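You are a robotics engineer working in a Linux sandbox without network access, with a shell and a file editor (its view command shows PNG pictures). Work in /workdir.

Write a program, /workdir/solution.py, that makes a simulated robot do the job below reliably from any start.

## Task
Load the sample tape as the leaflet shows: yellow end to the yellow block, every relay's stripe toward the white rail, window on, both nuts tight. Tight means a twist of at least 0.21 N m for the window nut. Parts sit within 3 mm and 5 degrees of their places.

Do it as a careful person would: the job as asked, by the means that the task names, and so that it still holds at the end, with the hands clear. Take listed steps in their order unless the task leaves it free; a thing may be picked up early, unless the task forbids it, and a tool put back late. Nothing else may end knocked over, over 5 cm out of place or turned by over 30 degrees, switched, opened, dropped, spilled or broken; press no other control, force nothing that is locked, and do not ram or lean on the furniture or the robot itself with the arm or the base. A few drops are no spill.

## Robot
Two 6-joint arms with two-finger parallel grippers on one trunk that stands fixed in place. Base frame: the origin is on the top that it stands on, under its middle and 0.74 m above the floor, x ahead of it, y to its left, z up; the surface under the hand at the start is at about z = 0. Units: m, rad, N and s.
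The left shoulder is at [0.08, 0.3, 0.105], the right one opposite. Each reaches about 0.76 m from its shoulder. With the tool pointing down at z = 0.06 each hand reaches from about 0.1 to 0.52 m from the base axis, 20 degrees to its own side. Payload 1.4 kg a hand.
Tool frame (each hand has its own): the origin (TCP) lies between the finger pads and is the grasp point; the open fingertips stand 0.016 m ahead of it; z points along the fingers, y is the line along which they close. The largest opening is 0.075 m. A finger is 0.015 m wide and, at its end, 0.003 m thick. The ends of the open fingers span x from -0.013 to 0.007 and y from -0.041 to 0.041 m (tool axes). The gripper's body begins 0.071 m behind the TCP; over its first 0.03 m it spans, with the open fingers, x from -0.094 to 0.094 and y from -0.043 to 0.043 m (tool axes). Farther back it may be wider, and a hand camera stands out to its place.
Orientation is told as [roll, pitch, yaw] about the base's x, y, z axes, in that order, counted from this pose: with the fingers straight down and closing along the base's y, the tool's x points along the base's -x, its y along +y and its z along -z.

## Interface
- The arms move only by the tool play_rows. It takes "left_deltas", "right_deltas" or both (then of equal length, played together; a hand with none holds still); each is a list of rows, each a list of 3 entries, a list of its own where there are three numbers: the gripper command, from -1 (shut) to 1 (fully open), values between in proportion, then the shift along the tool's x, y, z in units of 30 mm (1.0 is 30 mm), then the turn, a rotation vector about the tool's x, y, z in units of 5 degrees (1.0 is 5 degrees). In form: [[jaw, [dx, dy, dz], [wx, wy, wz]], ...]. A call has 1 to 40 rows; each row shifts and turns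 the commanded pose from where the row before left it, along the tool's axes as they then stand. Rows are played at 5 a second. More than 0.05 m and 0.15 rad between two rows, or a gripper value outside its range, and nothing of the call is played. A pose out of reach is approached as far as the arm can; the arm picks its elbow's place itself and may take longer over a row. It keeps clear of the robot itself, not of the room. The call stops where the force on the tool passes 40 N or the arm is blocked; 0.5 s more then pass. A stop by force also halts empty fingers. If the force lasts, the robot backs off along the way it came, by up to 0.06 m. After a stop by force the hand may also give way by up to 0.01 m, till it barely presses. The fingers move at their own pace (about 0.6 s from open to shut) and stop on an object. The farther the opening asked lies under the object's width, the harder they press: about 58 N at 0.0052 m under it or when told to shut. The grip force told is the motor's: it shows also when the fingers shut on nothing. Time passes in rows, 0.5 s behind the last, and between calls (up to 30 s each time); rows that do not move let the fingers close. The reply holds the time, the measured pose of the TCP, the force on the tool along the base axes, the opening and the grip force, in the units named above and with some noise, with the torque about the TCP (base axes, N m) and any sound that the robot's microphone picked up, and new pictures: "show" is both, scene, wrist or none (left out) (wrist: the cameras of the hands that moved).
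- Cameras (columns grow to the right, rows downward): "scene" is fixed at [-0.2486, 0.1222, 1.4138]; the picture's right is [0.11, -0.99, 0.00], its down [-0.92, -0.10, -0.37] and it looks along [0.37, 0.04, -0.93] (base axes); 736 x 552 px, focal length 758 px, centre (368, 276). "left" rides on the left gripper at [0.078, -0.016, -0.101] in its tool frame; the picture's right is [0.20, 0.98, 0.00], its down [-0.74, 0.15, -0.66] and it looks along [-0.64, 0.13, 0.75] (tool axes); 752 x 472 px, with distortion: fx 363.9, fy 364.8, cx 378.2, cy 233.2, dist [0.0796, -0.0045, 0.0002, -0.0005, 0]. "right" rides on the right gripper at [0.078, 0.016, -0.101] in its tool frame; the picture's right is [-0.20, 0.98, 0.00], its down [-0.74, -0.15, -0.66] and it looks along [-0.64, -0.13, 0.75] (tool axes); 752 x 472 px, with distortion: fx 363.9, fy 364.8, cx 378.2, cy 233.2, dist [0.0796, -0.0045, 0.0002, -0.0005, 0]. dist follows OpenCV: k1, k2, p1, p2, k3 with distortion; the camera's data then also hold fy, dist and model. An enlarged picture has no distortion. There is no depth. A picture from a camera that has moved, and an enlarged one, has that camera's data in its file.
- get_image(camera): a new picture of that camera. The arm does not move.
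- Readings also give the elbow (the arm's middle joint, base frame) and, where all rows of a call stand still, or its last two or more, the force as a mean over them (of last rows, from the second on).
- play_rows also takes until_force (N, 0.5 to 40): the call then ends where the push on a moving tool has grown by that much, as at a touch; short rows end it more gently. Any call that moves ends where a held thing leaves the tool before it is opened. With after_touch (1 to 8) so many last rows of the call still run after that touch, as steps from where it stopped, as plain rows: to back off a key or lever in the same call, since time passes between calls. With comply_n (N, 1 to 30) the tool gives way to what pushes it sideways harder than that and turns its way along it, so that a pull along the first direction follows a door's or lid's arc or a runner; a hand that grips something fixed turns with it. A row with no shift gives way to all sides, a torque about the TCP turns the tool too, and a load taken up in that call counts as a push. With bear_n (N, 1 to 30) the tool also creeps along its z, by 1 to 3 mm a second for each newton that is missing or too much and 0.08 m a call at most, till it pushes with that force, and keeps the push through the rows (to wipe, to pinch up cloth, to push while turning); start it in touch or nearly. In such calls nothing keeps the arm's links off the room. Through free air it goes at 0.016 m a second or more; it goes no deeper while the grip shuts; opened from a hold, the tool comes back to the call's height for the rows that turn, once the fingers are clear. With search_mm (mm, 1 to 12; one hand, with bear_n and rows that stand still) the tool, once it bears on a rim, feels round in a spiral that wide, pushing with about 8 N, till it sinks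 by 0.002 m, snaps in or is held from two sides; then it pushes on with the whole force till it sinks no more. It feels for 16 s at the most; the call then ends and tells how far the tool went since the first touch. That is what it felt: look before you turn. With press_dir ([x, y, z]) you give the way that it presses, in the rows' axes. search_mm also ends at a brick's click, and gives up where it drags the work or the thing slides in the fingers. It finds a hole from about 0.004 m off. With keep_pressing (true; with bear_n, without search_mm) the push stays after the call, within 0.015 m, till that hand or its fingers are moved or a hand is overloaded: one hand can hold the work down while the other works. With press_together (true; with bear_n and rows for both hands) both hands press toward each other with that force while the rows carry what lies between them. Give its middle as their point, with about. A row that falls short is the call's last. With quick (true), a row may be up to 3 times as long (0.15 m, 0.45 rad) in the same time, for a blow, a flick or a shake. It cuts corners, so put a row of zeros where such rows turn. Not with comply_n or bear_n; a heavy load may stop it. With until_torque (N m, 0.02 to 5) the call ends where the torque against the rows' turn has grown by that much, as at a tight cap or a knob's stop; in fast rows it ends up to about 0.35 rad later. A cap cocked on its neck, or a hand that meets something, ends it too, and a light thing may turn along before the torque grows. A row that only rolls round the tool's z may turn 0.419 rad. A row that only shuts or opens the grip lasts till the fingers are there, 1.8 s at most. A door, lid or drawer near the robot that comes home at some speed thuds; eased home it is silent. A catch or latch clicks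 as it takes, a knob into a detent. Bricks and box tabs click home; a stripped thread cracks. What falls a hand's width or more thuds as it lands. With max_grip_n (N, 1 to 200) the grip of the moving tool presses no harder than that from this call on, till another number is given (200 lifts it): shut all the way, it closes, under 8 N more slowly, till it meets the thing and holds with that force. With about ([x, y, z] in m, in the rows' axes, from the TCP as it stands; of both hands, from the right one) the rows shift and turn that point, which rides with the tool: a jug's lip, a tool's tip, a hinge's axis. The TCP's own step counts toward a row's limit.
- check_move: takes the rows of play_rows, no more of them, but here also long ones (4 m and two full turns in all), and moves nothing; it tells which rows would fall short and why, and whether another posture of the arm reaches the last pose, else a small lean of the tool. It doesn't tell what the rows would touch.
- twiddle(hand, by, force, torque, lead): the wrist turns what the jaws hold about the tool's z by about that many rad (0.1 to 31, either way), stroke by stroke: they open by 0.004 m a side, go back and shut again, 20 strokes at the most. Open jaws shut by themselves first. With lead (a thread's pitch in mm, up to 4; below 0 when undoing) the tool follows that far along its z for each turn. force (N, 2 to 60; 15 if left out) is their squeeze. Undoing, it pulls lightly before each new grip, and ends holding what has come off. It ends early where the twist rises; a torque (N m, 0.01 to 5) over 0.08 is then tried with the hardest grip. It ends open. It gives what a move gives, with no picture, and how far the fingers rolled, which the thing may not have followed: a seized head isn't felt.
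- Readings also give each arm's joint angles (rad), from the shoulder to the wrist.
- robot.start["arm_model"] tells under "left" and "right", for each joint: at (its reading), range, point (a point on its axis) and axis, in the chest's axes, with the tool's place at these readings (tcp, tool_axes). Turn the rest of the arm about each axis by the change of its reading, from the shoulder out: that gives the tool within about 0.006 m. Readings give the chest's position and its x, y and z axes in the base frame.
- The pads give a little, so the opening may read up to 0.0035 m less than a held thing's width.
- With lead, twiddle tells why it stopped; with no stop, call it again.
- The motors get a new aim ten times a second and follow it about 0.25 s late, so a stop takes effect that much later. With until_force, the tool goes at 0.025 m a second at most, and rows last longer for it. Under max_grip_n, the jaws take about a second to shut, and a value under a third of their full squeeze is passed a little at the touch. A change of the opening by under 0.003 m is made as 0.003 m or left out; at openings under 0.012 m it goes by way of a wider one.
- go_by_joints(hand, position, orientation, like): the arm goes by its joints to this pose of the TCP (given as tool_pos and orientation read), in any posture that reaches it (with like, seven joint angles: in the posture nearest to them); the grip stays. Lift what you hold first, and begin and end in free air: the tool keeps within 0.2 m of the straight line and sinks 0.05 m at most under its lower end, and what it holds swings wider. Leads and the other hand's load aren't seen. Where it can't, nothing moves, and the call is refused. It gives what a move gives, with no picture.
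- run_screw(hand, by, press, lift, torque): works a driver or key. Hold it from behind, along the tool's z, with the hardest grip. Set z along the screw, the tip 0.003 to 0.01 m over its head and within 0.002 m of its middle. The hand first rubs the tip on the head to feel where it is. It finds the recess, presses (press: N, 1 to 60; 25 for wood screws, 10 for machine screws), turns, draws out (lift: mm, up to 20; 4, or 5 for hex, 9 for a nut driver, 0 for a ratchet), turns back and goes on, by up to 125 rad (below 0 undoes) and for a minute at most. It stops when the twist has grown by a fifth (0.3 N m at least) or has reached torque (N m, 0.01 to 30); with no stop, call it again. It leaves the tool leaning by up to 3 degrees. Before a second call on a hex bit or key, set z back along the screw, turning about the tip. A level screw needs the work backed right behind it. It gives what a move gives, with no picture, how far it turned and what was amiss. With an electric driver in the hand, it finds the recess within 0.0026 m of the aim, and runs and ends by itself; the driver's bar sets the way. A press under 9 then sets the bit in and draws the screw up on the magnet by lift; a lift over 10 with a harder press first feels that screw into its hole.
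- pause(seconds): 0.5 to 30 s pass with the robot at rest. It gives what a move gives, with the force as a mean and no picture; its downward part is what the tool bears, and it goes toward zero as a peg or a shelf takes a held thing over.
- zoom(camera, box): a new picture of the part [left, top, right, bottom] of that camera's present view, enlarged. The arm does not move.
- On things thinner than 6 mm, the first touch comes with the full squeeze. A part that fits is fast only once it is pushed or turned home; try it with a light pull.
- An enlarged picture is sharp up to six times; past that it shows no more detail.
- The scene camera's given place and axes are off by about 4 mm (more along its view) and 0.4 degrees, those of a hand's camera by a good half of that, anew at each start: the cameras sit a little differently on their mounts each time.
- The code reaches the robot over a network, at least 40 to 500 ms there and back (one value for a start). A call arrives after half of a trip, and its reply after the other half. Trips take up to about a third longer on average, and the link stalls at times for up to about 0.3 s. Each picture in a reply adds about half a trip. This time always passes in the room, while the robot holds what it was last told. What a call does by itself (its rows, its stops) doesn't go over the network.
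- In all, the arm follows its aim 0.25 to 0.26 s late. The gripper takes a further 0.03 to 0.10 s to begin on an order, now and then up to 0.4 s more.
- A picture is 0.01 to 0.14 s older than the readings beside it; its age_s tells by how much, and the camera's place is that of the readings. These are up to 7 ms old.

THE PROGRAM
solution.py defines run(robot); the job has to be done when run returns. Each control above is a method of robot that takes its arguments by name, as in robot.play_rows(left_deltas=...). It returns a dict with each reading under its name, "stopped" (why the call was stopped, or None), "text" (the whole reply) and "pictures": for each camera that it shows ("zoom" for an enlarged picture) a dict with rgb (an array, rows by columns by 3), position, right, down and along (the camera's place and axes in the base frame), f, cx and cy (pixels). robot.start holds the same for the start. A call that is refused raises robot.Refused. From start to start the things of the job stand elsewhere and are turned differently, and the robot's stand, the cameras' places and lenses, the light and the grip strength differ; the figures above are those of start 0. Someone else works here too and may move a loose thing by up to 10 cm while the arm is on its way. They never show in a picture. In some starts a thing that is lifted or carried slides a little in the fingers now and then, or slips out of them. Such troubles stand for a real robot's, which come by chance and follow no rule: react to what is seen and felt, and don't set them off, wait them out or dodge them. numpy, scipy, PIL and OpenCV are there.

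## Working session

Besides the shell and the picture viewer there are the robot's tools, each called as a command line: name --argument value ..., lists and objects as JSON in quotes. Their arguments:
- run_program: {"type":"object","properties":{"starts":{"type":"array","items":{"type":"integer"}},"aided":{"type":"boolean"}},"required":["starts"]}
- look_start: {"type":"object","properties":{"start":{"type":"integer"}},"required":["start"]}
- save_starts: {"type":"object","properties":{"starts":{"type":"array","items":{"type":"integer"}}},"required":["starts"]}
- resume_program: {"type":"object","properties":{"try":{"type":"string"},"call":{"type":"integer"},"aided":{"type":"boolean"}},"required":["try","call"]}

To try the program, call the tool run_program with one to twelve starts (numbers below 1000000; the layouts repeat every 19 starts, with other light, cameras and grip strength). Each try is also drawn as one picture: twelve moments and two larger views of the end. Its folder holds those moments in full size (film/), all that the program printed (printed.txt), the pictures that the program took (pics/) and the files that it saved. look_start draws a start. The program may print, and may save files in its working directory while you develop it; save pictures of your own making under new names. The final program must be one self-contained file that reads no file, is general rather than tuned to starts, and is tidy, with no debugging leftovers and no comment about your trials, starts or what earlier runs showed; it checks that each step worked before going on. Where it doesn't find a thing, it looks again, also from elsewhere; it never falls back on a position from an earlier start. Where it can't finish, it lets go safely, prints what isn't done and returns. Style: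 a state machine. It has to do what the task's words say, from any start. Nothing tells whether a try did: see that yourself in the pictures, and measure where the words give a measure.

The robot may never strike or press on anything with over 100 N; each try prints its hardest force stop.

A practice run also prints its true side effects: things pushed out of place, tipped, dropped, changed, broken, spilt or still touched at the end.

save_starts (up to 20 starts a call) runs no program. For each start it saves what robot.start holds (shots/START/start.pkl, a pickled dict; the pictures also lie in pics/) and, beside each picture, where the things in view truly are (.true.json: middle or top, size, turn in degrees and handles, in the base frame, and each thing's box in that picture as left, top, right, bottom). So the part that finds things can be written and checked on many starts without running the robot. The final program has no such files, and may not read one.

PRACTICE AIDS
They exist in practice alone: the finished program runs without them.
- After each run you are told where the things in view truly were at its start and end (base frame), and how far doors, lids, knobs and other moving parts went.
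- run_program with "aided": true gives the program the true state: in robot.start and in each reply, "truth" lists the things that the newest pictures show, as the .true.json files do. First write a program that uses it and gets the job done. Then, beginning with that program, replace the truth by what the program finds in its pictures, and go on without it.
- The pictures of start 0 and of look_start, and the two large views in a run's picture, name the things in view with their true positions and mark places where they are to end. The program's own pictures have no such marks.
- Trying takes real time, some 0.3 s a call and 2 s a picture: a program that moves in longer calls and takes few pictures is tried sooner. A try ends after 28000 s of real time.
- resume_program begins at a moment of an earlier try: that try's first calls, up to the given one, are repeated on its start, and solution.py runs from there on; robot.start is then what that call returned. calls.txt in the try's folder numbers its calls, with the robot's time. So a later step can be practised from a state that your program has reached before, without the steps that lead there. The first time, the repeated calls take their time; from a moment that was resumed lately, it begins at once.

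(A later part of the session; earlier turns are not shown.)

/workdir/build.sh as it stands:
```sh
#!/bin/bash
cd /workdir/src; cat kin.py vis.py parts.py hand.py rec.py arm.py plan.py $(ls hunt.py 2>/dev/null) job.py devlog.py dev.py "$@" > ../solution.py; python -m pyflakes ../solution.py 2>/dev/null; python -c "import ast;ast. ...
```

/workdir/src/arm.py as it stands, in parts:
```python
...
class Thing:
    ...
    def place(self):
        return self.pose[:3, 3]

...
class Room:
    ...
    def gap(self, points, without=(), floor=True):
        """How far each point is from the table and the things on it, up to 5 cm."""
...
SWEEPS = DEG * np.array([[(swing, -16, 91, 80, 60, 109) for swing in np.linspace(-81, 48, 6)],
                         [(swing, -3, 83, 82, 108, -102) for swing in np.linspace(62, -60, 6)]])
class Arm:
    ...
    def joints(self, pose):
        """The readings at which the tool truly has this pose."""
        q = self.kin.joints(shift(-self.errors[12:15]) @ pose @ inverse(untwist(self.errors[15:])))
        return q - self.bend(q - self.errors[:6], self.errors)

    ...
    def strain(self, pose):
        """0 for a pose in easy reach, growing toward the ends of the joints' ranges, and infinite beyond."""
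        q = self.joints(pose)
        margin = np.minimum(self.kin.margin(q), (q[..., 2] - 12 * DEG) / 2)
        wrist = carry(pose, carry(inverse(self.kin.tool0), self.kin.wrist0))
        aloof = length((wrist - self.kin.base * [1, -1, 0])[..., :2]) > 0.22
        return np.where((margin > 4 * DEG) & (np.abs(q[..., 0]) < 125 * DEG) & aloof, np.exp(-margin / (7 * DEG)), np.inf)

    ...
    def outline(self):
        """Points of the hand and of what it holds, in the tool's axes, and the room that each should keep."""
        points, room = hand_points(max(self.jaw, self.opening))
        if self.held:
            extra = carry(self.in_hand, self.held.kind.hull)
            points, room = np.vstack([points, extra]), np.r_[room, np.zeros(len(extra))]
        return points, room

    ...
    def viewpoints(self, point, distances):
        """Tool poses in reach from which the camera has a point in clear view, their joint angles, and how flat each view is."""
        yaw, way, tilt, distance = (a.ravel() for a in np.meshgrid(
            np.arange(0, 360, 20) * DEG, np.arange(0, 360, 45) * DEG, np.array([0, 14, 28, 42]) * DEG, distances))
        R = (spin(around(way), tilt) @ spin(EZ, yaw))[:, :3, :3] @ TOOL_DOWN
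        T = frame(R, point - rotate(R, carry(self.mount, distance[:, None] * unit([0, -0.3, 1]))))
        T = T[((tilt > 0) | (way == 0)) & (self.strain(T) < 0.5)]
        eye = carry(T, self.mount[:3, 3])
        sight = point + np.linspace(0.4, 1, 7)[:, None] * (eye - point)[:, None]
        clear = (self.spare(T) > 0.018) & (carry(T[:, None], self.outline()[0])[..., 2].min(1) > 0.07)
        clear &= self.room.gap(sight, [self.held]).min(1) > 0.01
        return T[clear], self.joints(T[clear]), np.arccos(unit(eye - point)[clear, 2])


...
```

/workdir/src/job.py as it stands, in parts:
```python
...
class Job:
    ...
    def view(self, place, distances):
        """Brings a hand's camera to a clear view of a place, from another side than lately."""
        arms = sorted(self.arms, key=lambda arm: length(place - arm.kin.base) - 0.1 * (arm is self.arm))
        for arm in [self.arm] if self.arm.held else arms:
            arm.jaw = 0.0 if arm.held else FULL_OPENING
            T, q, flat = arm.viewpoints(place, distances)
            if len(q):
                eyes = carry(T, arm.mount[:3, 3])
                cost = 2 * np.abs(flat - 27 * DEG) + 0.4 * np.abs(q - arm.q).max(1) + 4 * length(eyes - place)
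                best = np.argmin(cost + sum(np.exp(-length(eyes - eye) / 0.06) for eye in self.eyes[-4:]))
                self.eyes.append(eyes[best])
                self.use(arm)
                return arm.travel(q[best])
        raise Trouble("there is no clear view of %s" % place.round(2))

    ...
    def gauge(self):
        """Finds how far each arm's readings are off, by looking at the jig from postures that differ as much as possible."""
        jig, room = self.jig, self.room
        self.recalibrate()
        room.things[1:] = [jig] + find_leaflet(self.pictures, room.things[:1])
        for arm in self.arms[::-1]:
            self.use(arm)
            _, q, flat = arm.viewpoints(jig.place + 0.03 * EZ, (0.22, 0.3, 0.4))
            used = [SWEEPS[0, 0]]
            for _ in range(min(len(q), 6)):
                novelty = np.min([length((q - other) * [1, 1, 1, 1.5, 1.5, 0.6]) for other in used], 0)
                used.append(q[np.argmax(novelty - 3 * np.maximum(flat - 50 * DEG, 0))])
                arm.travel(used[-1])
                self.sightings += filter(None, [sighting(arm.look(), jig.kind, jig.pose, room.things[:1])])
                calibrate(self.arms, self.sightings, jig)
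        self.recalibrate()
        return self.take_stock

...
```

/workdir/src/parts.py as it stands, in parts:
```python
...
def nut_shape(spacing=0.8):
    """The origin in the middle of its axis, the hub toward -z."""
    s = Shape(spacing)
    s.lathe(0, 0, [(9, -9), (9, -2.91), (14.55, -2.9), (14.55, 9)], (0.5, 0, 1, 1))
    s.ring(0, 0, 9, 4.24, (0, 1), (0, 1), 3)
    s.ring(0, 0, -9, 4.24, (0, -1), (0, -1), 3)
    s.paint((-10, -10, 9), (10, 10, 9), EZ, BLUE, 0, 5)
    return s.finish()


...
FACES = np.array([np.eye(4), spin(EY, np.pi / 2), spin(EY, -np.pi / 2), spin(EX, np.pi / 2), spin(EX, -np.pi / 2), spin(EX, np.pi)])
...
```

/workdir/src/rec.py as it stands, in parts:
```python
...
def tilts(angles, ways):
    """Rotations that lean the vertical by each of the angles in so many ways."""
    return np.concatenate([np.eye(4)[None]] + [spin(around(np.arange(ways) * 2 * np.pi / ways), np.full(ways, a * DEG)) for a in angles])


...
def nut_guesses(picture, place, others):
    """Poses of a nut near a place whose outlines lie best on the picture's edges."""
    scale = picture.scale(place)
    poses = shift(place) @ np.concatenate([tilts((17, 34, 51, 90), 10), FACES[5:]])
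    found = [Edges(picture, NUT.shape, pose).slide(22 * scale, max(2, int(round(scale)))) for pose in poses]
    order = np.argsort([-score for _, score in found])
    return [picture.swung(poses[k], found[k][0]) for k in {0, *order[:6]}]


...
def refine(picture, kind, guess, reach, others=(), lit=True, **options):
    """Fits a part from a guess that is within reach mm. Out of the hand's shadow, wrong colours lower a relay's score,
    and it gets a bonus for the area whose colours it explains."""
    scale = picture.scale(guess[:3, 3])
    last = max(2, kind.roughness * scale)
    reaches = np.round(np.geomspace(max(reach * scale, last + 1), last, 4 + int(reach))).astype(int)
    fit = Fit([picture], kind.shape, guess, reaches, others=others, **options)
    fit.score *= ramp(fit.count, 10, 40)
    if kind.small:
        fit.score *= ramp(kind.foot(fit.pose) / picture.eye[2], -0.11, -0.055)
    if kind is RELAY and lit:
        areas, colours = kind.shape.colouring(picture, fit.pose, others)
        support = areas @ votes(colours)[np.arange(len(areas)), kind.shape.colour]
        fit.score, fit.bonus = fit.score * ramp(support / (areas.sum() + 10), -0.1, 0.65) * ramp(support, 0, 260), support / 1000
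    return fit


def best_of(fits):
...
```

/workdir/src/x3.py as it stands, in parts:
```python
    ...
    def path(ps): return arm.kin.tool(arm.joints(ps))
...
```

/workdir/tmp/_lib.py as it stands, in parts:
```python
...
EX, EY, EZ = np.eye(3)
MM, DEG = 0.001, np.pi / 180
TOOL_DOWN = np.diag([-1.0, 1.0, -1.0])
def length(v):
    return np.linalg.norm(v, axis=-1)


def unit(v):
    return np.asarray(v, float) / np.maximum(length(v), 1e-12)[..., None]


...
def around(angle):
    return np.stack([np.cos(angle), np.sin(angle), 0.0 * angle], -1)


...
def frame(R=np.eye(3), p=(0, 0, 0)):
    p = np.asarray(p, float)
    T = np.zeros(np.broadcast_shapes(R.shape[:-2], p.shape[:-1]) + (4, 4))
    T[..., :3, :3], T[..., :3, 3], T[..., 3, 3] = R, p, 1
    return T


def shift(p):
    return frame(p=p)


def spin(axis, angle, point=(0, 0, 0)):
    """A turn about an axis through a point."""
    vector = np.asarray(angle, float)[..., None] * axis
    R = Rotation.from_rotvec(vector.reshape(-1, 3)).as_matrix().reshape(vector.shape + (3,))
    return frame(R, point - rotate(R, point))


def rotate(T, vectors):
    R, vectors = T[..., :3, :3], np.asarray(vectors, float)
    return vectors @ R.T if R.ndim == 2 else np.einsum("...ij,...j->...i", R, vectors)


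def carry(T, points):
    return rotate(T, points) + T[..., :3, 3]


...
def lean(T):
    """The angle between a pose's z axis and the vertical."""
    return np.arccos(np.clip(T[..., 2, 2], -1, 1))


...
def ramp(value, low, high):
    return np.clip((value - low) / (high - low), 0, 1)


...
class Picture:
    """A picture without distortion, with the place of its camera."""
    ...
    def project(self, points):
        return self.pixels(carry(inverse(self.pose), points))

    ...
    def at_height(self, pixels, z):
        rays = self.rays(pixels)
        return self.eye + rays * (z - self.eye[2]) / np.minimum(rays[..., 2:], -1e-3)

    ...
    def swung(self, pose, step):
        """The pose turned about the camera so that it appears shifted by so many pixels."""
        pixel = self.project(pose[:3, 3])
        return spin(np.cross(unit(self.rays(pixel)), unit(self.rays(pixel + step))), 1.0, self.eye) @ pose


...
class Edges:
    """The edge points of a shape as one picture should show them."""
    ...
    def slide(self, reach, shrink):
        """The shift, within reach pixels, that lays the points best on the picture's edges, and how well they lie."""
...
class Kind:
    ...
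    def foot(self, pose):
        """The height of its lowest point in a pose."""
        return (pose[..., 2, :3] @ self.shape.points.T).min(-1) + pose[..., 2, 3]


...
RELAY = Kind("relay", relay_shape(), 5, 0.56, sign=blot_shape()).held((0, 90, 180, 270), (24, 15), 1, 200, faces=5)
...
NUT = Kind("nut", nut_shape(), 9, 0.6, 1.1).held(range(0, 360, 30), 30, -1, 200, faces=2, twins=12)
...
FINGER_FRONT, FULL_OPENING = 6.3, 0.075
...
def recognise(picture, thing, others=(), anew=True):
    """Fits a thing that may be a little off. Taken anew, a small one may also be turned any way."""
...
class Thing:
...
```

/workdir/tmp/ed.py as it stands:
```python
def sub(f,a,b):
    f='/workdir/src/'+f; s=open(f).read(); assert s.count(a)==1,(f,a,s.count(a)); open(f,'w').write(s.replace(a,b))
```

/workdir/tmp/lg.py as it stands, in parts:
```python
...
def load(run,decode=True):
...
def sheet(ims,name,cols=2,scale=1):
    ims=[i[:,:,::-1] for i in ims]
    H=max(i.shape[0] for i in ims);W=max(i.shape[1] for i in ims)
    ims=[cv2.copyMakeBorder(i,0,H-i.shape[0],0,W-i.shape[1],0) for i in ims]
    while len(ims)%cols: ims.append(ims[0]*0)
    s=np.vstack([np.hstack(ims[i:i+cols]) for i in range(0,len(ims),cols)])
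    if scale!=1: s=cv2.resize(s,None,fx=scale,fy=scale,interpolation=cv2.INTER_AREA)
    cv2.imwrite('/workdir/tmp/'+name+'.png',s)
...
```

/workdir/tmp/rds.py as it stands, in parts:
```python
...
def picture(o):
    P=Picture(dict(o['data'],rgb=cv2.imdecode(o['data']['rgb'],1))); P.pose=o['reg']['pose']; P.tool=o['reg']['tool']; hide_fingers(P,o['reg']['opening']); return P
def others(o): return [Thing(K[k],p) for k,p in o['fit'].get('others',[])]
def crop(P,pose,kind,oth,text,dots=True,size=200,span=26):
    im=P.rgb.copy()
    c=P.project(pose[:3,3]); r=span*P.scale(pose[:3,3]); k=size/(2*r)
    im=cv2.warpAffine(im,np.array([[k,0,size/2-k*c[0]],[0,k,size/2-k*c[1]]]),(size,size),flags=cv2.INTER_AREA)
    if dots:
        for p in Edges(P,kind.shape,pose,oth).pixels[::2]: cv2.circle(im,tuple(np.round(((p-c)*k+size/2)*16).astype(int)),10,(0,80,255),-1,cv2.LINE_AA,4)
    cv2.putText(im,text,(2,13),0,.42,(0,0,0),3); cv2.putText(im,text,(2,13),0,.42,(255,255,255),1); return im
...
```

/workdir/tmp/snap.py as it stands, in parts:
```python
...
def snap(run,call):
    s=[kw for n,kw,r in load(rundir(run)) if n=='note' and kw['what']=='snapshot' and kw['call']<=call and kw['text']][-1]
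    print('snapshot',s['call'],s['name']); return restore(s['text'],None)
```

```bash
cd /workdir/tmp; cp -r ../src ../old/src_ctx6; cat ed.py snap.py v5.py n1.py rds.py mkds.py resume.py; ls; ls ../runs
```

```text
def sub(f,a,b):
    f='/workdir/src/'+f; s=open(f).read(); assert s.count(a)==1,(f,a,s.count(a)); open(f,'w').write(s.replace(a,b))
"""job=snap('19_29',call) : the job object at the last snapshot before that call"""
from lg import *
from show import rundir
G=lib('kin','vis','parts','hand','rec','arm','plan','hunt','job','devlog','dev'); globals().update(G)
import _lib
_lib.LOG=lambda what,**kw: None
def snap(run,call):
    s=[kw for n,kw,r in load(rundir(run)) if n=='note' and kw['what']=='snapshot' and kw['call']<=call and kw['text']][-1]
    print('snapshot',s['call'],s['name']); return restore(s['text'],None)
from snap import *
job=snap('19_29',1000); print([(t.kind.name,t.place.round(3)) for t in job.room.things])
point=job.thing.place
for self in job.arms:
  self.jaw=FULL_OPENING
  for distances in((.19,.23,.28),(.15,),(.34,.4)):
    yaw, way, tilt, distance = (a.ravel() for a in np.meshgrid(np.arange(0, 360, 20) * DEG, np.arange(0, 360, 45) * DEG, np.array([0, 14, 28, 42]) * DEG, distances))
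    R = (spin(around(way), tilt) @ spin(EZ, yaw))[:, :3, :3] @ TOOL_DOWN
    T = frame(R, point - rotate(R, carry(self.mount, distance[:, None] * unit([0, -0.3, 1]))))
    T = T[((tilt > 0) | (way == 0)) & (self.strain(T) < 0.5)]
    eye = carry(T, self.mount[:3, 3])
    sight = point + np.linspace(0.4, 1, 7)[:, None] * (eye - point)[:, None]
    a,b,c=(self.spare(T) > 0.018),(carry(T[:, None], self.outline()[0])[..., 2].min(1) > 0.07),self.room.gap(sight, [self.held]).min(1) > 0.01
    print(self.side,distances,len(T),a.sum(),b.sum(),c.sum(),(a&b&c).sum())
from rds import *
import subprocess
D=[o for o in pickle.load(open('nuts.pkl','rb'))]
sel=[o for o in D if o['run']=='019_start20' and o['call']>608]
sheet([crop(picture(o),o['fit']['pose'],NUT,others(o),'%d %s %.2f'%(o['call'],o['fit']['step'][:4],o['fit']['score']),size=190,span=30) for o in sel],'a',9)
from lg import *
G=lib('kin','vis','parts','hand','rec','arm'); globals().update(G)
K={n:k for n,k in G.items() if type(k).__name__=='Kind'}; K.update({k.name:k for n,k in list(K.items())[::-1]})
def picture(o):
    P=Picture(dict(o['data'],rgb=cv2.imdecode(o['data']['rgb'],1))); P.pose=o['reg']['pose']; P.tool=o['reg']['tool']; hide_fingers(P,o['reg']['opening']); return P
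def others(o): return [Thing(K[k],p) for k,p in o['fit'].get('others',[])]
def crop(P,pose,kind,oth,text,dots=True,size=200,span=26):
    im=P.rgb.copy()
    c=P.project(pose[:3,3]); r=span*P.scale(pose[:3,3]); k=size/(2*r)
    im=cv2.warpAffine(im,np.array([[k,0,size/2-k*c[0]],[0,k,size/2-k*c[1]]]),(size,size),flags=cv2.INTER_AREA)
    if dots:
        for p in Edges(P,kind.shape,pose,oth).pixels[::2]: cv2.circle(im,tuple(np.round(((p-c)*k+size/2)*16).astype(int)),10,(0,80,255),-1,cv2.LINE_AA,4)
    cv2.putText(im,text,(2,13),0,.42,(0,0,0),3); cv2.putText(im,text,(2,13),0,.42,(255,255,255),1); return im
if __name__=='__main__':
    D=[o for o in pickle.load(open('relays.pkl','rb')) if o['fit']['step'] in('inspect','approach')]
    pickle.dump(D,open('relays2.pkl','wb')); print(len(D))
    I=[k for k,o in enumerate(D) if o['fit']['step']=='inspect' and o['run'][:3] in('017','018')]
    print(len(I))
    sheet([crop(picture(D[k]),D[k]['fit']['pose'],RELAY,others(D[k]),'%d %s %.2f'%(k,D[k]['run'][1:3]+'_'+D[k]['run'][9:],D[k]['fit']['score']),size=150) for k in I],'a',13)
"""collect close-ups with fits: python mkds.py out.pkl KIND runs..."""
from lg import *
import os
out=[]
for run in sorted(sum((glob.glob('/workdir/runs/'+a) for a in sys.argv[3:]),[])):
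    if not os.path.exists(run+'/log.pkl'): continue
    n=0; cur=None
    for nm,kw,r in load(run):
        if nm not in('note','start'):
            n+=1; cur=dict(run=os.path.basename(run),call=n,data=list(r['pictures'].values())[0],truth=r.get('truth')) if r.get('pictures') else None
        elif nm=='note' and cur:
            if kw['what']=='picture': cur['reg']=kw
            if kw['what']=='fit' and kw['kind'].upper()==sys.argv[2] and 'reg' in cur and 'fit' not in cur: cur['fit']=kw; out.append(cur)
pickle.dump(out,open(sys.argv[1],'wb'))
import collections; print(collections.Counter((o['run'],o['fit']['step']) for o in out if o['fit']['step'] in('inspect','approach')))
"""python tmp/resume.py RUN_START CALL STATE [newstate] : appends the snapshot taken at that state to solution.py"""
from show import *
run=rundir(sys.argv[1])
for name,kw,r in load(run):
    if name=='note' and kw['what']=='snapshot' and kw['call']==int(sys.argv[2]) and kw['name']==sys.argv[3]:
        open('/workdir/solution.py','a').write('\nRESUME = (%r, %r)\n'%(sys.argv[-1],kw['text'])); print('ok',run); break
else: print('none')
_lib.py
a.png
a11.py
a12.py
a13.py
a14.py
a6.py
a8.py
a8b.py
a9.py
b.png
c.png
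cal.pkl
cal_fit.py
cal_reg.py
cov.py
ds.py
ed.py
fake.py
fing.py
geo.py
geo2.py
geo_jig.py
geo_rest.py
geo_strip.py
h1.py
h1a.txt
h1b.txt
h2.py
h3.py
h4.py
h5.py
j1.py
j1.txt
leaf.py
lg.py
log.pkl
mkds.py
n1.py
nuts.pkl
o1.txt
o2.txt
p1.py
r1.py
r2.py
r3.py
r4.py
r5.py
r6.py
r7.py
rds.py
relays.pkl
relays19.pkl
relays2.pkl
replay.py
resume.py
sheet.py
sheet0.png
sheet1.png
sheet2.png
sheet3.png
sheet4.png
show.py
snap.py
t.png
t1.py
t2.py
tr.py
v1.py
v2.py
v3.py
v4.py
v5.py
002_start1
003_start2
004_start2
005_start5
006_start12
007_start1
007_start15
007_start6
008_start12
009_start12
010_start0
010_start10
010_start12
010_start15
010_start3
010_start5
011_start0
011_start10
011_start12
012_start0
012_start10
012_start12
012_start2
013_start0
013_start10
013_start12
013_start2
014_start0
014_start12
014_start2
015_start0
015_start10
015_start12
015_start2
016_start0
017_start0
017_start10
017_start12
017_start2
017_start3
017_start5
018_start0
018_start1
018_start10
018_start11
018_start12
018_start15
018_start17
018_start3
018_start4
018_start6
018_start7
018_start9
019_start19
019_start20
019_start22
019_start26
019_start29
019_start36
```

```bash
cd /workdir/tmp; cat show.py; cat r7.py p1.py; df -h /workdir | tail -1; free -m
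```

```text
"""python show.py RUNDIR [from_call [to_call]] : print the notes; module: overlays"""
from lg import *
np.set_printoptions(precision=1,suppress=True,linewidth=200,sign=' ')
GAMMA=.7
def fmt(k,v):
    if k in('off','lead'): return '%s[%s|%s]'%(k,' '.join('%.1f'%x for x in v[:3]*1000),' '.join('%.1f'%x for x in np.degrees(v[3:])))
    if isinstance(v,np.ndarray) and v.shape==(4,4): return '%s(%.0f %.0f %.0f y%.0f t%.0f)'%(k if k!='pose' else '',*(v[:3,3]*1000),np.degrees(np.arctan2(v[1,0],v[0,0])),np.degrees(np.arccos(np.clip(v[2,2],-1,1))))
    if k in('opening','width'): return '%s=%.1f'%(k,v*1000)
    if isinstance(v,(float,np.floating)): return '%s=%.2f'%(k,v)
    if isinstance(v,tuple): return '%s=%s'%(k,tuple(int(x) for x in v))
    return str(v) if isinstance(v,str) else '%s=%s'%(k,v)
def rundir(a):
    return glob.glob('/workdir/runs/%03d_start%s'%(int(a.split('_')[0]),a.split('_')[1]))[0]
def show(run,a=0,b=10**6,calls=False):
    n=0
    for name,kw,r in load(run):
        if name not in('note','start'):
            n+=1
            if a<=n<=b and (r.get('stopped') or calls or name in('twiddle',) or 'ound' in r.get('text','')): print('   #%d'%n,name,r.get('stopped'),' | '.join(l for l in r['text'].split('\n') if not l.startswith(('left_','right_','chest','time','truth')))[:400])
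        if name=='note' and a<=kw['call']<=b and kw['what'] not in ('picture','snapshot'):
            print(kw['call'],'%.0fs'%kw['time'],kw['what'] if kw['what'] not in('fit','state') else '',' '.join(fmt(k,v) for k,v in kw.items() if k not in('what','call','time','others')))
def overlays(run,calls,G,name='a',cols=3,scale=.68):
    K={n:k for n,k in G.items() if type(k).__name__=='Kind'}; K.update({k.name:k for n,k in list(K.items())[::-1]}); ims=[]; n=0; P=None
    for nm,kw,r in load(run):
        if nm not in('note','start'):
            n+=1; P=None
            if r.get('pictures') and calls(n): P=G['Picture'](pic(r)); ims.append((255*(P.rgb/255.)**GAMMA).astype(np.uint8)); cv2.putText(ims[-1],str(n),(5,25),0,.9,(255,0,0),2); ci=0
        elif nm=='note' and P is not None:
            if kw['what']=='picture': P.pose=kw['pose']; P.tool=kw['tool']; G['hide_fingers'](P,kw['opening'])
            if kw['what']=='fit':
                oth=[G['Thing'](K[k],p) for k,p in kw.get('others',[])] or ([last] if ci and 'others' not in kw else [])
                draw(P,G['Edges'](P,K[kw['kind']].shape,kw['pose'],oth),[(255,0,255),(0,255,255),(255,255,0)][ci%3],ims[-1]); ci+=1
                last=G['Thing'](K[kw['kind']],kw['pose'])
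    sheet(ims,name,cols,scale)
if __name__=='__main__':
    if sys.argv[1]=='-p':
        G=lib('kin','vis','parts','hand','rec','arm'); s=sys.argv[3]
        want=(lambda n:int(s.split('-')[0])<=n<=int(s.split('-')[1])) if '-' in s else (lambda n:n in map(int,s.split(',')))
        overlays(rundir(sys.argv[2]),want,G,'a',*[f(x) for f,x in zip((int,float),sys.argv[4:])])
    else: show(rundir(sys.argv[1]),*map(int,sys.argv[2:]))
from rds import *
D=pickle.load(open('relays19.pkl','rb'))
row=''
for o in D:
    f=o['fit']
    if f['step']=='approach': print(row); row='%s %d a%.2f:'%(o['run'][-2:],o['call'],f['score'])
    if f['step']=='held': row+=' %+.1f,%+.1f,%+.1f(%.2f)'%(*(f['off'][:3]*1000),f['score'])
print(row)
from lg import *
import time
G=lib('kin','vis','parts','hand','rec','arm','plan'); globals().update(G)
from ds import R0
KINDS = {"tape jig": JIG, "carrier strip": STRIP, "relay": RELAY, "jig window": WINDOW, "window nut": NUT, "leaflet": LEAFLET}
def true_thing(t):
    k = KINDS[t["name"]]; c = np.array(t["centre"]); R = spin(EZ, t["yaw"] * DEG)
    if k.small: R=R@spin(EY,t['tilt']*DEG)
    off = {JIG: (0, 0, -c[2]), STRIP: (0, 0, -.0105), WINDOW: (0, 0, -.0125), LEAFLET: (0, -.0965, -c[2])}.get(k, (0, 0, 0))
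    return Thing(k, shift(c) @ R @ shift(off))
for i in range(19):
    st=pickle.load(open(f'/workdir/shots/{i}/start.pkl','rb')); room=Room(); arms=[Arm(R0(st),s,room) for s in('left','right')]
    room.things+=[true_thing(t) for t in truth(i) if t['name'] in KINDS]
    jig=[t for t in room.things if t.kind is JIG]
    if not jig: print(i,'no jig'); continue
    jig=jig[0]; loose=[t for t in room.things if t.kind in(STRIP,RELAY,WINDOW,NUT)]; out=[]; t0=time.time()
    for seat in leaflet_steps(jig):
        c=[t for t in loose if t.kind is seat.kind]
        if not c: out.append('-'); continue
        t=max(c,key=lambda t:t.place[1]); loose.remove(t); s=seat.kind.name[0].upper()
        for hop in range(4):
            p=Plan(arms,t,seat); s+='%s%d'%(p.arm.side[0],round(PITCHES[p.choice[2]]/DEG))
            if not np.isfinite(p.cost): s+='!!!(%.2f,%.2f)'%tuple(t.place[:2]); break
            if p.rest is None: s+='(%.1f)'%p.cost; break
            t.pose=levelled(p.rest); t.pose[2,3]-=t.kind.foot(t.pose); s+='>'
        t.pose=seat.poses()[0]; seat.thing=t; out.append(s)
    print(i,' '.join(out),'%.0fs'%(time.time()-t0))
/dev/vda        252G  6.3G   75G   8% /
               total        used        free      shared  buff/cache   available
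Mem:            3984         351        2923          13         946        3633
Swap:              0           0           0
```

```bash
cd /workdir/tmp; python - <<'E'
from ed import sub
sub('arm.py','''        """Tool poses in reach from which the camera has a point in clear view, their joint angles, and how flat each view is."""
        yaw, way, tilt, distance = (a.ravel() for a in np.meshgrid(
            np.arange(0, 360, 20) * DEG, np.arange(0, 360, 45) * DEG, np.array([0, 14, 28, 42]) * DEG, distances))
        R = (spin(around(way), tilt) @ spin(EZ, yaw))[:, :3, :3] @ TOOL_DOWN
        T = frame(R, point - rotate(R, carry(self.mount, distance[:, None] * unit([0, -0.3, 1]))))
        T = T[((tilt > 0) | (way == 0)) & (self.strain(T) < 0.5)]
        eye = carry(T, self.mount[:3, 3])
        sight = point + np.linspace(0.4, 1, 7)[:, None] * (eye - point)[:, None]
        clear = (self.spare(T) > 0.018) & (carry(T[:, None], self.outline()[0])[..., 2].min(1) > 0.07)
        clear &= self.room.gap(sight, [self.held]).min(1) > 0.01
        return T[clear], self.joints(T[clear]), np.arccos(unit(eye - point)[clear, 2])
''','''        """Joint angles at which the camera has a point in clear view, the camera's places, and how cramped each view is."""
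        yaw, way, tilt, distance, aside = (a.ravel() for a in np.meshgrid(
            np.arange(0, 360, 20) * DEG, np.arange(0, 360, 45) * DEG, np.array([0, 14, 28, 42]) * DEG, distances, (0, -0.45, 0.45)))
        R = (spin(around(way), tilt) @ spin(EZ, yaw))[:, :3, :3] @ TOOL_DOWN
        T = frame(R, point - rotate(R, carry(self.mount, distance[:, None] * unit(np.outer(aside, EX) + [0, -0.3, 1]))))
        fine = ((tilt > 0) | (way == 0)) & (self.strain(T) < 0.5)
        T, aside = T[fine], aside[fine]
        eyes, spare, lowest = carry(T, self.mount[:3, 3]), self.spare(T), carry(T[:, None], self.outline()[0])[..., 2].min(1)
        sight = point + np.linspace(0.4, 1, 7)[:, None] * (eyes - point)[:, None]
        clear = (spare > 0.008) & (lowest > 0.045) & (self.room.gap(sight, [self.held]).min(1) > 0.01)
        cramped = 2 * np.abs(aside) + 3 * ramp(spare, 0.018, 0.008) + 3 * ramp(lowest, 0.07, 0.045)
        return self.joints(T[clear]), eyes[clear], cramped[clear]
''')
sub('job.py','''            T, q, flat = arm.viewpoints(place, distances)
            if len(q):
                eyes = carry(T, arm.mount[:3, 3])
                cost = 2 * np.abs(flat - 27 * DEG) + 0.4 * np.abs(q - arm.q).max(1) + 4 * length(eyes - place)
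''','''            q, eyes, cramped = arm.viewpoints(place, distances)
            if len(q):
                slant = np.arccos(unit(eyes - place)[:, 2])
                cost = cramped + 2 * np.abs(slant - 27 * DEG) + 0.4 * np.abs(q - arm.q).max(1) + 4 * length(eyes - place)
''')
sub('job.py','''            _, q, flat = arm.viewpoints(jig.place + 0.03 * EZ, (0.22, 0.3, 0.4))
            used = [SWEEPS[0, 0]]
''','''            q, eyes, cramped = arm.viewpoints(jig.place + 0.03 * EZ, (0.22, 0.3, 0.4))
            q, used = q[(cramped == 0) & (unit(eyes - jig.place)[:, 2] > 0.6)], [SWEEPS[0, 0]]
''')
sub('job.py','''q[np.argmax(novelty - 3 * np.maximum(flat - 50 * DEG, 0))]''','''q[np.argmax(novelty)]''')
E
cat > v6.py <<'E'
from snap import *
import time
job=snap('19_29',1000); print([(t.kind.name,t.place.round(3)) for t in job.room.things])
job.room.things=[t for t in job.room.things if t.kind not in(NUT,RELAY)]
for a in job.arms: a.jaw=FULL_OPENING
t0=time.time()
print('     '+' '.join('%4d'%(y*100) for y in np.arange(.6,-.71,-.05)))
for x in np.arange(.55,-.06,-.05):
    row=''
    for y in np.arange(.6,-.71,-.05):
        p=np.array([x,y,.009]); best=9
        if job.room.gap(p[None],floor=False)[0]<.012: row+='    #'; continue
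        for arm in sorted(job.arms,key=lambda arm:length(p-arm.kin.base)):
            q,eyes,cr=arm.viewpoints(p,(.19,.23,.28))
            if len(q): best=(cr+2*np.abs(np.arccos(unit(eyes-p)[:,2])-27*DEG)).min(); break
        row+='  ---' if best==9 else ' %4.1f'%best
    print('%4d'%(x*100),row)
print(time.time()-t0)
E
python v6.py
```

```text
snapshot 909 survey
[('robot', array([ 0.,  0.,  0.])), ('jig', array([ 0.3, -0.1,  0. ])), ('relay', array([ 0.3, -0.1,  0. ])), ('relay', array([ 0.3, -0.1,  0. ])), ('relay', array([ 0.3, -0.2,  0. ])), ('relay', array([ 0.3, -0.2,  0. ])), ('relay', array([ 0.3, -0.1,  0. ])), ('relay', array([ 0.3, -0. ,  0. ])), ('relay', array([ 0.3, -0.2,  0. ])), ('relay', array([ 0.3, -0.1,  0. ])), ('leaflet', array([ 0.5, -0.1, -0. ])), ('nut', array([ 0.1, -0.6,  0. ])), ('nut', array([ 0.1, -0.4,  0. ]))]
       60   54   49   44   39   34   29   24   19   14    9    4    0   -5  -10  -15  -20  -25  -30  -35  -40  -45  -50  -55  -60  -65  -70
  55   0.0  0.0  0.0  0.0  0.0  0.0  0.0  0.0  0.0  0.0  0.0    #    #    #    #    #    #    #    #    #  0.0  0.0  0.0  0.0  0.0  0.0  0.1
  50   0.0  0.0  0.0  0.0  0.0  0.0  0.0  0.0  0.0  0.0  0.0    #    #    #    #    #    #    #    #    #  0.0  0.0  0.0  0.0  0.0  0.0  0.0
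  44   0.0  0.0  0.0  0.0  0.0  0.0  0.0  0.0  0.0  0.0  0.0  0.0  0.0  0.0  0.0  0.0    #    #    #  0.0  0.0  0.0  0.0  0.0  0.0  0.0  0.0
  39   0.0  0.0  0.0  0.0  0.0  0.0  0.0  0.0  0.0  0.0  0.0  0.0  0.0  0.0  0.0  0.0  0.0  0.0  0.0  0.0  0.0  0.0  0.0  0.0  0.0  0.0  0.0
  34   0.0  0.0  0.0  0.0  0.0  0.0  0.0  0.0  0.0  0.0  0.0  0.0  0.0  0.0  0.0  0.0  0.0  0.0  0.0  0.0  0.0  0.0  0.0  0.0  0.0  0.0  0.0
  29   0.0  0.0  0.0  0.0  0.0  0.0  0.0  0.0  0.0  0.0  0.0  0.0    #    #    #    #    #    #  0.0  0.0  0.0  0.0  0.0  0.0  0.0  0.0  0.0
  24   0.0  0.0  0.0  0.0  0.0  0.1  0.1  0.1  0.0  0.0  0.0  0.0    #    #    #    #    #    #  0.1  0.0  0.0  0.0  0.0  0.0  0.0  0.0  0.0
  19   0.0  0.0  0.0  0.1  0.1  0.9  0.9  0.9  0.1  0.0  0.0  0.0  0.0  0.0  0.0  0.0  0.1  0.2  0.9  0.2  0.1  0.0  0.0  0.0  0.0  0.0  0.0
  14   0.0  0.0  0.0  0.1  0.9  0.9  0.9  0.9  0.9  0.1  0.0  0.1  0.1  0.0  0.0  0.0  0.9  0.9  0.9  0.9  0.9  0.0  0.0  0.0  0.0  0.0  0.0
   9   0.0  0.0  0.0  0.9  0.9  1.0    #  0.9  0.9  0.9  0.0  0.0  0.0  0.0  0.0  0.2  0.9  0.9    #  1.0  0.9  0.3  0.0  0.0  0.0  0.0  0.0
   4   0.0  0.0  0.1  0.9  0.9    #    #    #  0.9  0.9  0.1  0.0    #  0.0  0.1  0.9  0.9    #    #    #  0.9  0.9  0.1  0.0  0.0  0.0  0.0
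   0   0.0  0.0  0.0  0.6  0.9  0.9  5.6  1.0  0.9  0.1  0.1    #    #    #  0.1  0.1  0.9  1.0  2.7  0.9  0.9  0.2  0.0  0.0  0.0  0.0  0.0
  -5   0.0  0.0  0.0  0.1  0.9  0.9  1.0  1.0  0.9  0.1  0.1  0.3    #  0.3  0.1  0.1  0.9  1.0  1.0  0.9  0.9  0.1  0.0  0.0  0.0  0.0  0.0
28.109941005706787
```

```bash
cd /workdir/tmp; python - <<'E'
from rds import *
import collections
D=[o for o in pickle.load(open('nuts.pkl','rb'))]
print(collections.Counter((o['fit']['step']) for o in D))
sel=[o for o in D if o['run']=='019_start20' and o['call']>608]
sheet([crop(picture(o),o['fit']['pose'],NUT,others(o),'%d %s %.2f'%(o['call'],o['fit']['step'][:4],o['fit']['score']),dots=False,size=170,span=32) for o in sel],'a',9)
E
```

```text
Counter({'held': 92, 'inspect': 47, 'check': 41, 'approach': 36})
```

View /workdir/tmp/a.png

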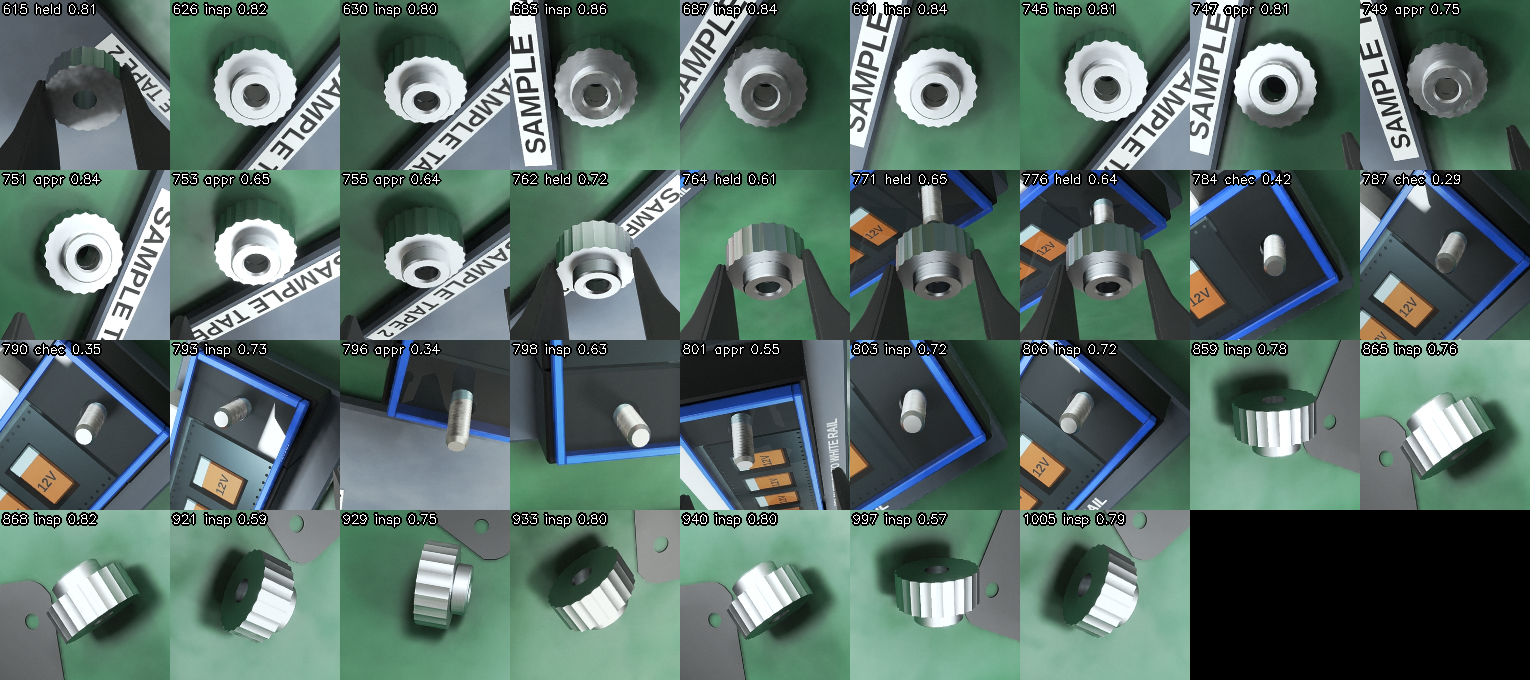

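```bash
cd /workdir/tmp; cat > n2.py <<'E'
from rds import *
import time
D=[o for o in pickle.load(open('nuts.pkl','rb')) if o['fit']['step'] in('inspect','approach')]
rng=np.random.default_rng(int(sys.argv[1]) if len(sys.argv)>1 else 0); ims=[]; t0=time.time(); bad=0
for o in D:
    P=picture(o); old=o['fit']['pose']; want=np.degrees(lean(old)); oth=others(o)
    place=old[:3,3].copy()
    if o['run']=='019_start20' and o['call']>616:
        want=180 if o['call']<760 else None if o['call']<810 else 90
    if want is not None: place=P.at_height(P.project(place),.013)
    else: place=P.at_height(P.project(place),.058)
    place[:2]+=rng.uniform(-.007,.007,2)
    fit=recognise(P,Thing(NUT,shift(place)),oth)
    l=np.degrees(lean(fit.pose)); ok=(fit.score<NUT.belief) if want is None else (fit.score>NUT.belief and abs(l-want)<12)
    bad+=not ok
    txt='%s %d w%s l%d s%.2f b%.2f z%.0f'%(o['run'][1:3]+'_'+o['run'][9:],o['call'],'-' if want is None else '%d'%want,l,fit.score,fit.bonus,NUT.foot(fit.pose)*1000)
    if not ok or '-v' in sys.argv: print('ok ' if ok else 'BAD',txt)
    if not ok: ims.append(crop(P,fit.pose,NUT,oth,txt,size=250,span=32))
print(len(D),'bad',bad,'%.1fs each'%((time.time()-t0)/len(D)))
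if ims: sheet(ims,'a',6)
E
python n2.py
```

```text
BAD 17_2 759 w0 l26 s0.72 b0.00 z38
BAD 17_2 799 w0 l32 s0.67 b0.00 z28
BAD 17_2 802 w0 l29 s0.55 b0.00 z26
BAD 19_20 751 w180 l13 s0.85 b0.00 z1
BAD 19_20 793 w- l63 s0.74 b0.00 z63
BAD 19_20 796 w- l89 s0.65 b0.00 z38
BAD 19_20 798 w- l91 s0.76 b0.00 z48
BAD 19_20 801 w- l0 s0.71 b0.00 z45
BAD 19_20 803 w- l100 s0.74 b0.00 z52
BAD 19_20 806 w- l34 s0.62 b0.00 z59
BAD 19_20 997 w90 l90 s0.55 b0.00 z5
83 bad 11 0.3s each
```

View /workdir/tmp/a.png

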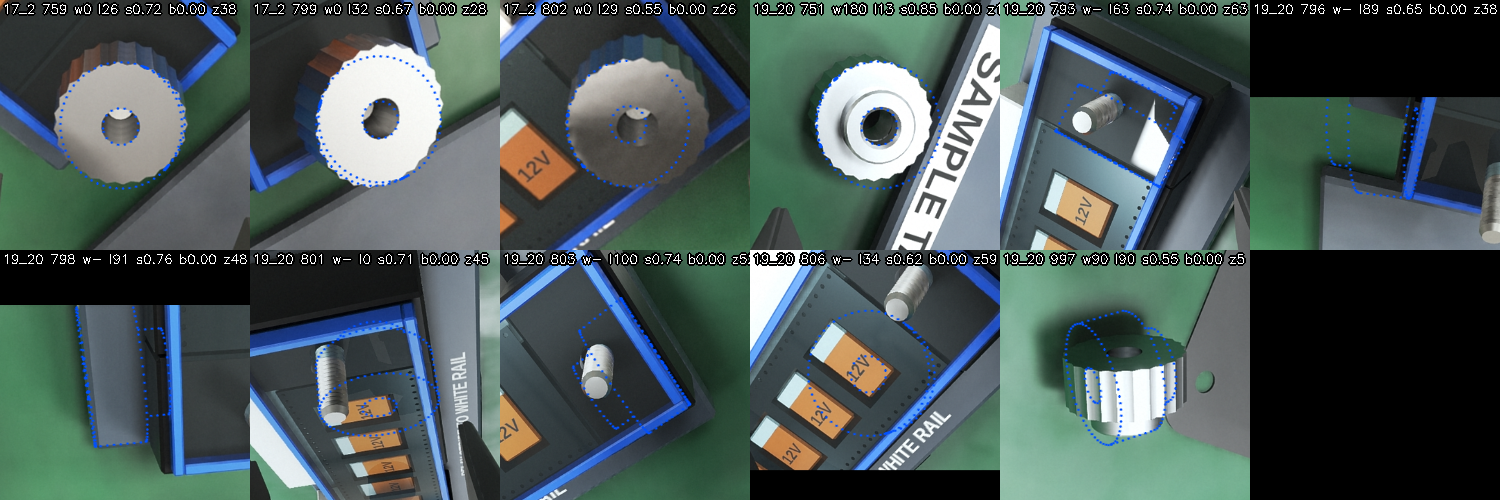

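```bash
cd /workdir/tmp; cat > s1.py <<'E'
from lg import *
import os
for run in sorted(sum((glob.glob('/workdir/runs/'+a) for a in sys.argv[1:]),[])):
    if not os.path.exists(run+'/log.pkl'): continue
    n=0; state=None; out=[]; grasps=0; last={}
    for nm,kw,r in load(run):
        if nm not in('note','start'):
            n+=1
            if r.get('stopped') and 'torque' not in r['stopped']: out.append('  #%d %s %s: %s  L%s R%s'%(n,state,nm,r['stopped'][:60],np.round(r['left_tool_pos'],3),np.round(r['right_tool_pos'],3)))
        elif nm=='note':
            if kw['what']=='state': state=kw['name']; grasps+=state=='grasp'
            if kw['what']=='trouble': out.append('  #%d %s T: %s'%(n,state,kw['text'][:70]))
    print(os.path.basename(run),n,'calls',grasps,'grasps'); print('\n'.join(out[:8]))
E
python s1.py '01[5679]*'
```

```text
015_start0 262 calls 6 grasps

015_start10 68 calls 1 grasps
  #68 bring play_rows: stopped in row 5 (right hand): the held thing left the tool;  L[0.308 0.383 0.287] R[0.179 0.06  0.148]
  #68 bring T: the right arm stopped: stopped in row 5 (right hand): the held thing l
015_start12 83 calls 1 grasps
  #83 insert play_rows: stopped in row 4 (left hand): the held thing left the tool;   L[0.314 0.151 0.045] R[ 0.308 -0.385  0.291]
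  #83 insert T: the left arm stopped: stopped in row 4 (left hand): the held thing lef
015_start2 338 calls 8 grasps

016_start0 90 calls 0 grasps

017_start0 205 calls 4 grasps
  #195 check T: relay 3 does not sit in its place
  #198 approach T: no hand can take the relay
  #201 approach T: no hand can take the relay
017_start10 142 calls 2 grasps
  #133 check T: relay 1 does not sit in its place
  #135 recover T: right arm: out of reach
  #139 approach T: no hand can take the relay
017_start12 137 calls 2 grasps
  #127 check T: relay 1 does not sit in its place
  #131 approach T: no hand can take the relay
  #134 approach T: no hand can take the relay
017_start2 1007 calls 21 grasps
  #500 insert T: relay 8 does not go into its place
  #752 check T: the nut at the black block does not sit in its place
  #796 check T: the nut at the black block does not sit in its place
  #881 insert T: the nut at the black block does not go into its place
017_start3 384 calls 9 grasps
  #375 check T: relay 7 does not sit in its place
  #377 recover T: left arm: out of reach
  #381 approach T: no hand can take the relay
017_start5 791 calls 18 grasps

019_start19 746 calls 15 grasps

019_start20 1007 calls 15 grasps
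  #616 bring play_rows: stopped in row 8 (right hand): the held thing left the tool;  L[0.307 0.382 0.286] R[ 0.26  -0.191  0.115]
  #616 bring T: right arm: stopped in row 8 (right hand): the held thing left the tool
  #626 approach T: no hand can take the nut
  #630 approach T: no hand can take the nut
  #683 approach T: no hand can take the nut
  #687 approach T: no hand can take the nut
  #691 approach T: no hand can take the nut
  #790 check T: the nut at the black block does not sit in its place
019_start22 688 calls 13 grasps

019_start26 786 calls 15 grasps

019_start29 961 calls 13 grasps
  #267 grasp T: the relay is not between the fingers
  #482 inspect T: there is no clear view of [ 0.14 -0.43  0.01]
  #483 inspect T: there is no clear view of [ 0.14 -0.43  0.01]
  #484 inspect T: there is no clear view of [ 0.14 -0.43  0.01]
  #535 inspect T: there is no clear view of [ 0.14 -0.43  0.01]
  #536 inspect T: there is no clear view of [ 0.14 -0.43  0.01]
  #537 inspect T: there is no clear view of [ 0.14 -0.43  0.01]
  #588 inspect T: there is no clear view of [ 0.14 -0.43  0.01]
019_start36 792 calls 15 grasps
  #467 insert T: relay 8 does not go into its place
```

```bash
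cd /workdir/tmp; python - <<'E'
from rds import *
from show import rundir
D=[o for o in pickle.load(open('nuts.pkl','rb')) if o['run']=='019_start20' and o['call'] in(859,865,929,997)]
ims=[]
for o in D:
    P=picture(o); im=P.rgb.copy()
    for x in np.arange(-.06,.2,.01):
        for y in np.arange(.15,.45,.01):
            p=P.project(np.array([x,y,0])); big=abs(round(x*100))%5==0 and round(y*100)%5==0
            cv2.circle(im,tuple(int(v) for v in p),3 if big else 1,(255,0,0),-1)
            if big: cv2.putText(im,'%d,%d'%(round(x*100),round(y*100)),tuple(int(v) for v in p),0,.5,(255,255,0),1)
    ims.append(im)
st=pickle.load(open('/workdir/shots/1/start.pkl','rb')); P=Picture(st['pictures']['scene']); c=P.project(np.array([.06,.3,0])); k=3.2
im=cv2.warpAffine(P.rgb,np.array([[k,0,376-k*c[0]],[0,k,236-k*c[1]]]),(752,472),flags=cv2.INTER_CUBIC)
for x in np.arange(-.1,.21,.05):
    for y in np.arange(.15,.46,.05):
        p=(P.project(np.array([x,y,0]))-c)*k+[376,236]; cv2.circle(im,tuple(int(v) for v in p),2,(255,0,0),-1); cv2.putText(im,'%d,%d'%(round(x*100),round(y*100)),tuple(int(v) for v in p),0,.4,(255,255,0),1)
sheet([ims[0],ims[2],ims[3],im],'a',2,.9)
E
```

```text
(no output)
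```

View /workdir/tmp/a.png

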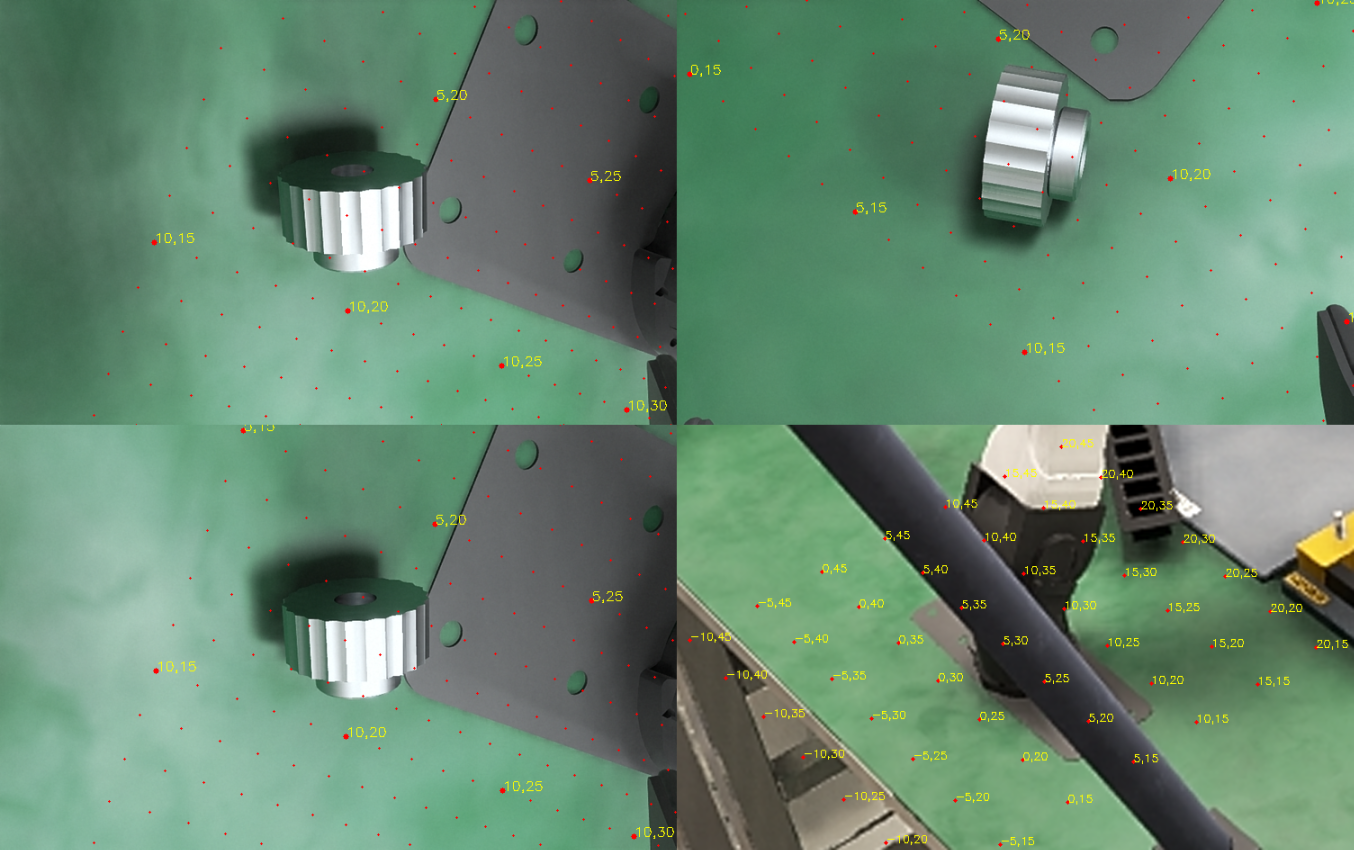

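```bash
cd /workdir/tmp; python - <<'E'
from ed import sub
sub('rec.py','''    """Poses of a nut near a place whose outlines lie best on the picture's edges."""
    scale = picture.scale(place)
    poses = shift(place) @ np.concatenate([tilts((17, 34, 51, 90), 10), FACES[5:]])
    found = [Edges(picture, NUT.shape, pose).slide(22 * scale, max(2, int(round(scale)))) for pose in poses]
    order = np.argsort([-score for _, score in found])
    return [picture.swung(poses[k], found[k][0]) for k in {0, *order[:6]}]
''','''    """Poses of a nut near a place whose outlines lie best on the picture's edges: upright, overturned, leaning and on its rim."""
    scale, guesses = picture.scale(place), []
    for turns, count in ((FACES[:1], 1), (FACES[5:], 1), (tilts((17, 34, 48), 12), 4), (tilts((90,), 24), 3)):
        poses = shift(place) @ turns
        found = [Edges(picture, NUT.shape, pose).slide(22 * scale, max(2, int(round(scale)))) for pose in poses]
        guesses += [picture.swung(poses[k], found[k][0]) for k in np.argsort([-score for _, score in found])[:count]]
    return guesses
''')
sub('rec.py','''    """Fits a part from a guess that is within reach mm. Out of the hand's shadow, wrong colours lower a relay's score,
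    and it gets a bonus for the area whose colours it explains."""''','''    """Fits a part from a guess that is within reach mm. Out of the hand's shadow, wrong colours lower a relay's score,
    and a small part gets a bonus for the colours or the edges that it explains."""''')
sub('rec.py','''support / 1000
''','''support / 1000
    if kind is NUT and lit:
        fit.score, fit.bonus = fit.score * ramp(fit.count, 50, 150), fit.count * (fit.score - 0.5) / 350
''')
sub('parts.py','(0.5, 0, 1, 1))','(1, 0, 1, 1))')
E
sed -i 's/if want is not None: place=P.at_height(P.project(place),.013)/if want is not None and place[2]<.03: place=P.at_height(P.project(place),.013)/' n2.py; python n2.py -v | awk '{print}' | column -c 200
```

```text
bash: column: command not found
Traceback (most recent call last):
  File "/workdir/tmp/n2.py", line 4, in <module>
    rng=np.random.default_rng(int(sys.argv[1]) if len(sys.argv)>1 else 0); ims=[]; t0=time.time(); bad=0
                              ~~~^^^^^^^^^^^^^
ValueError: invalid literal for int() with base 10: '-v'
```

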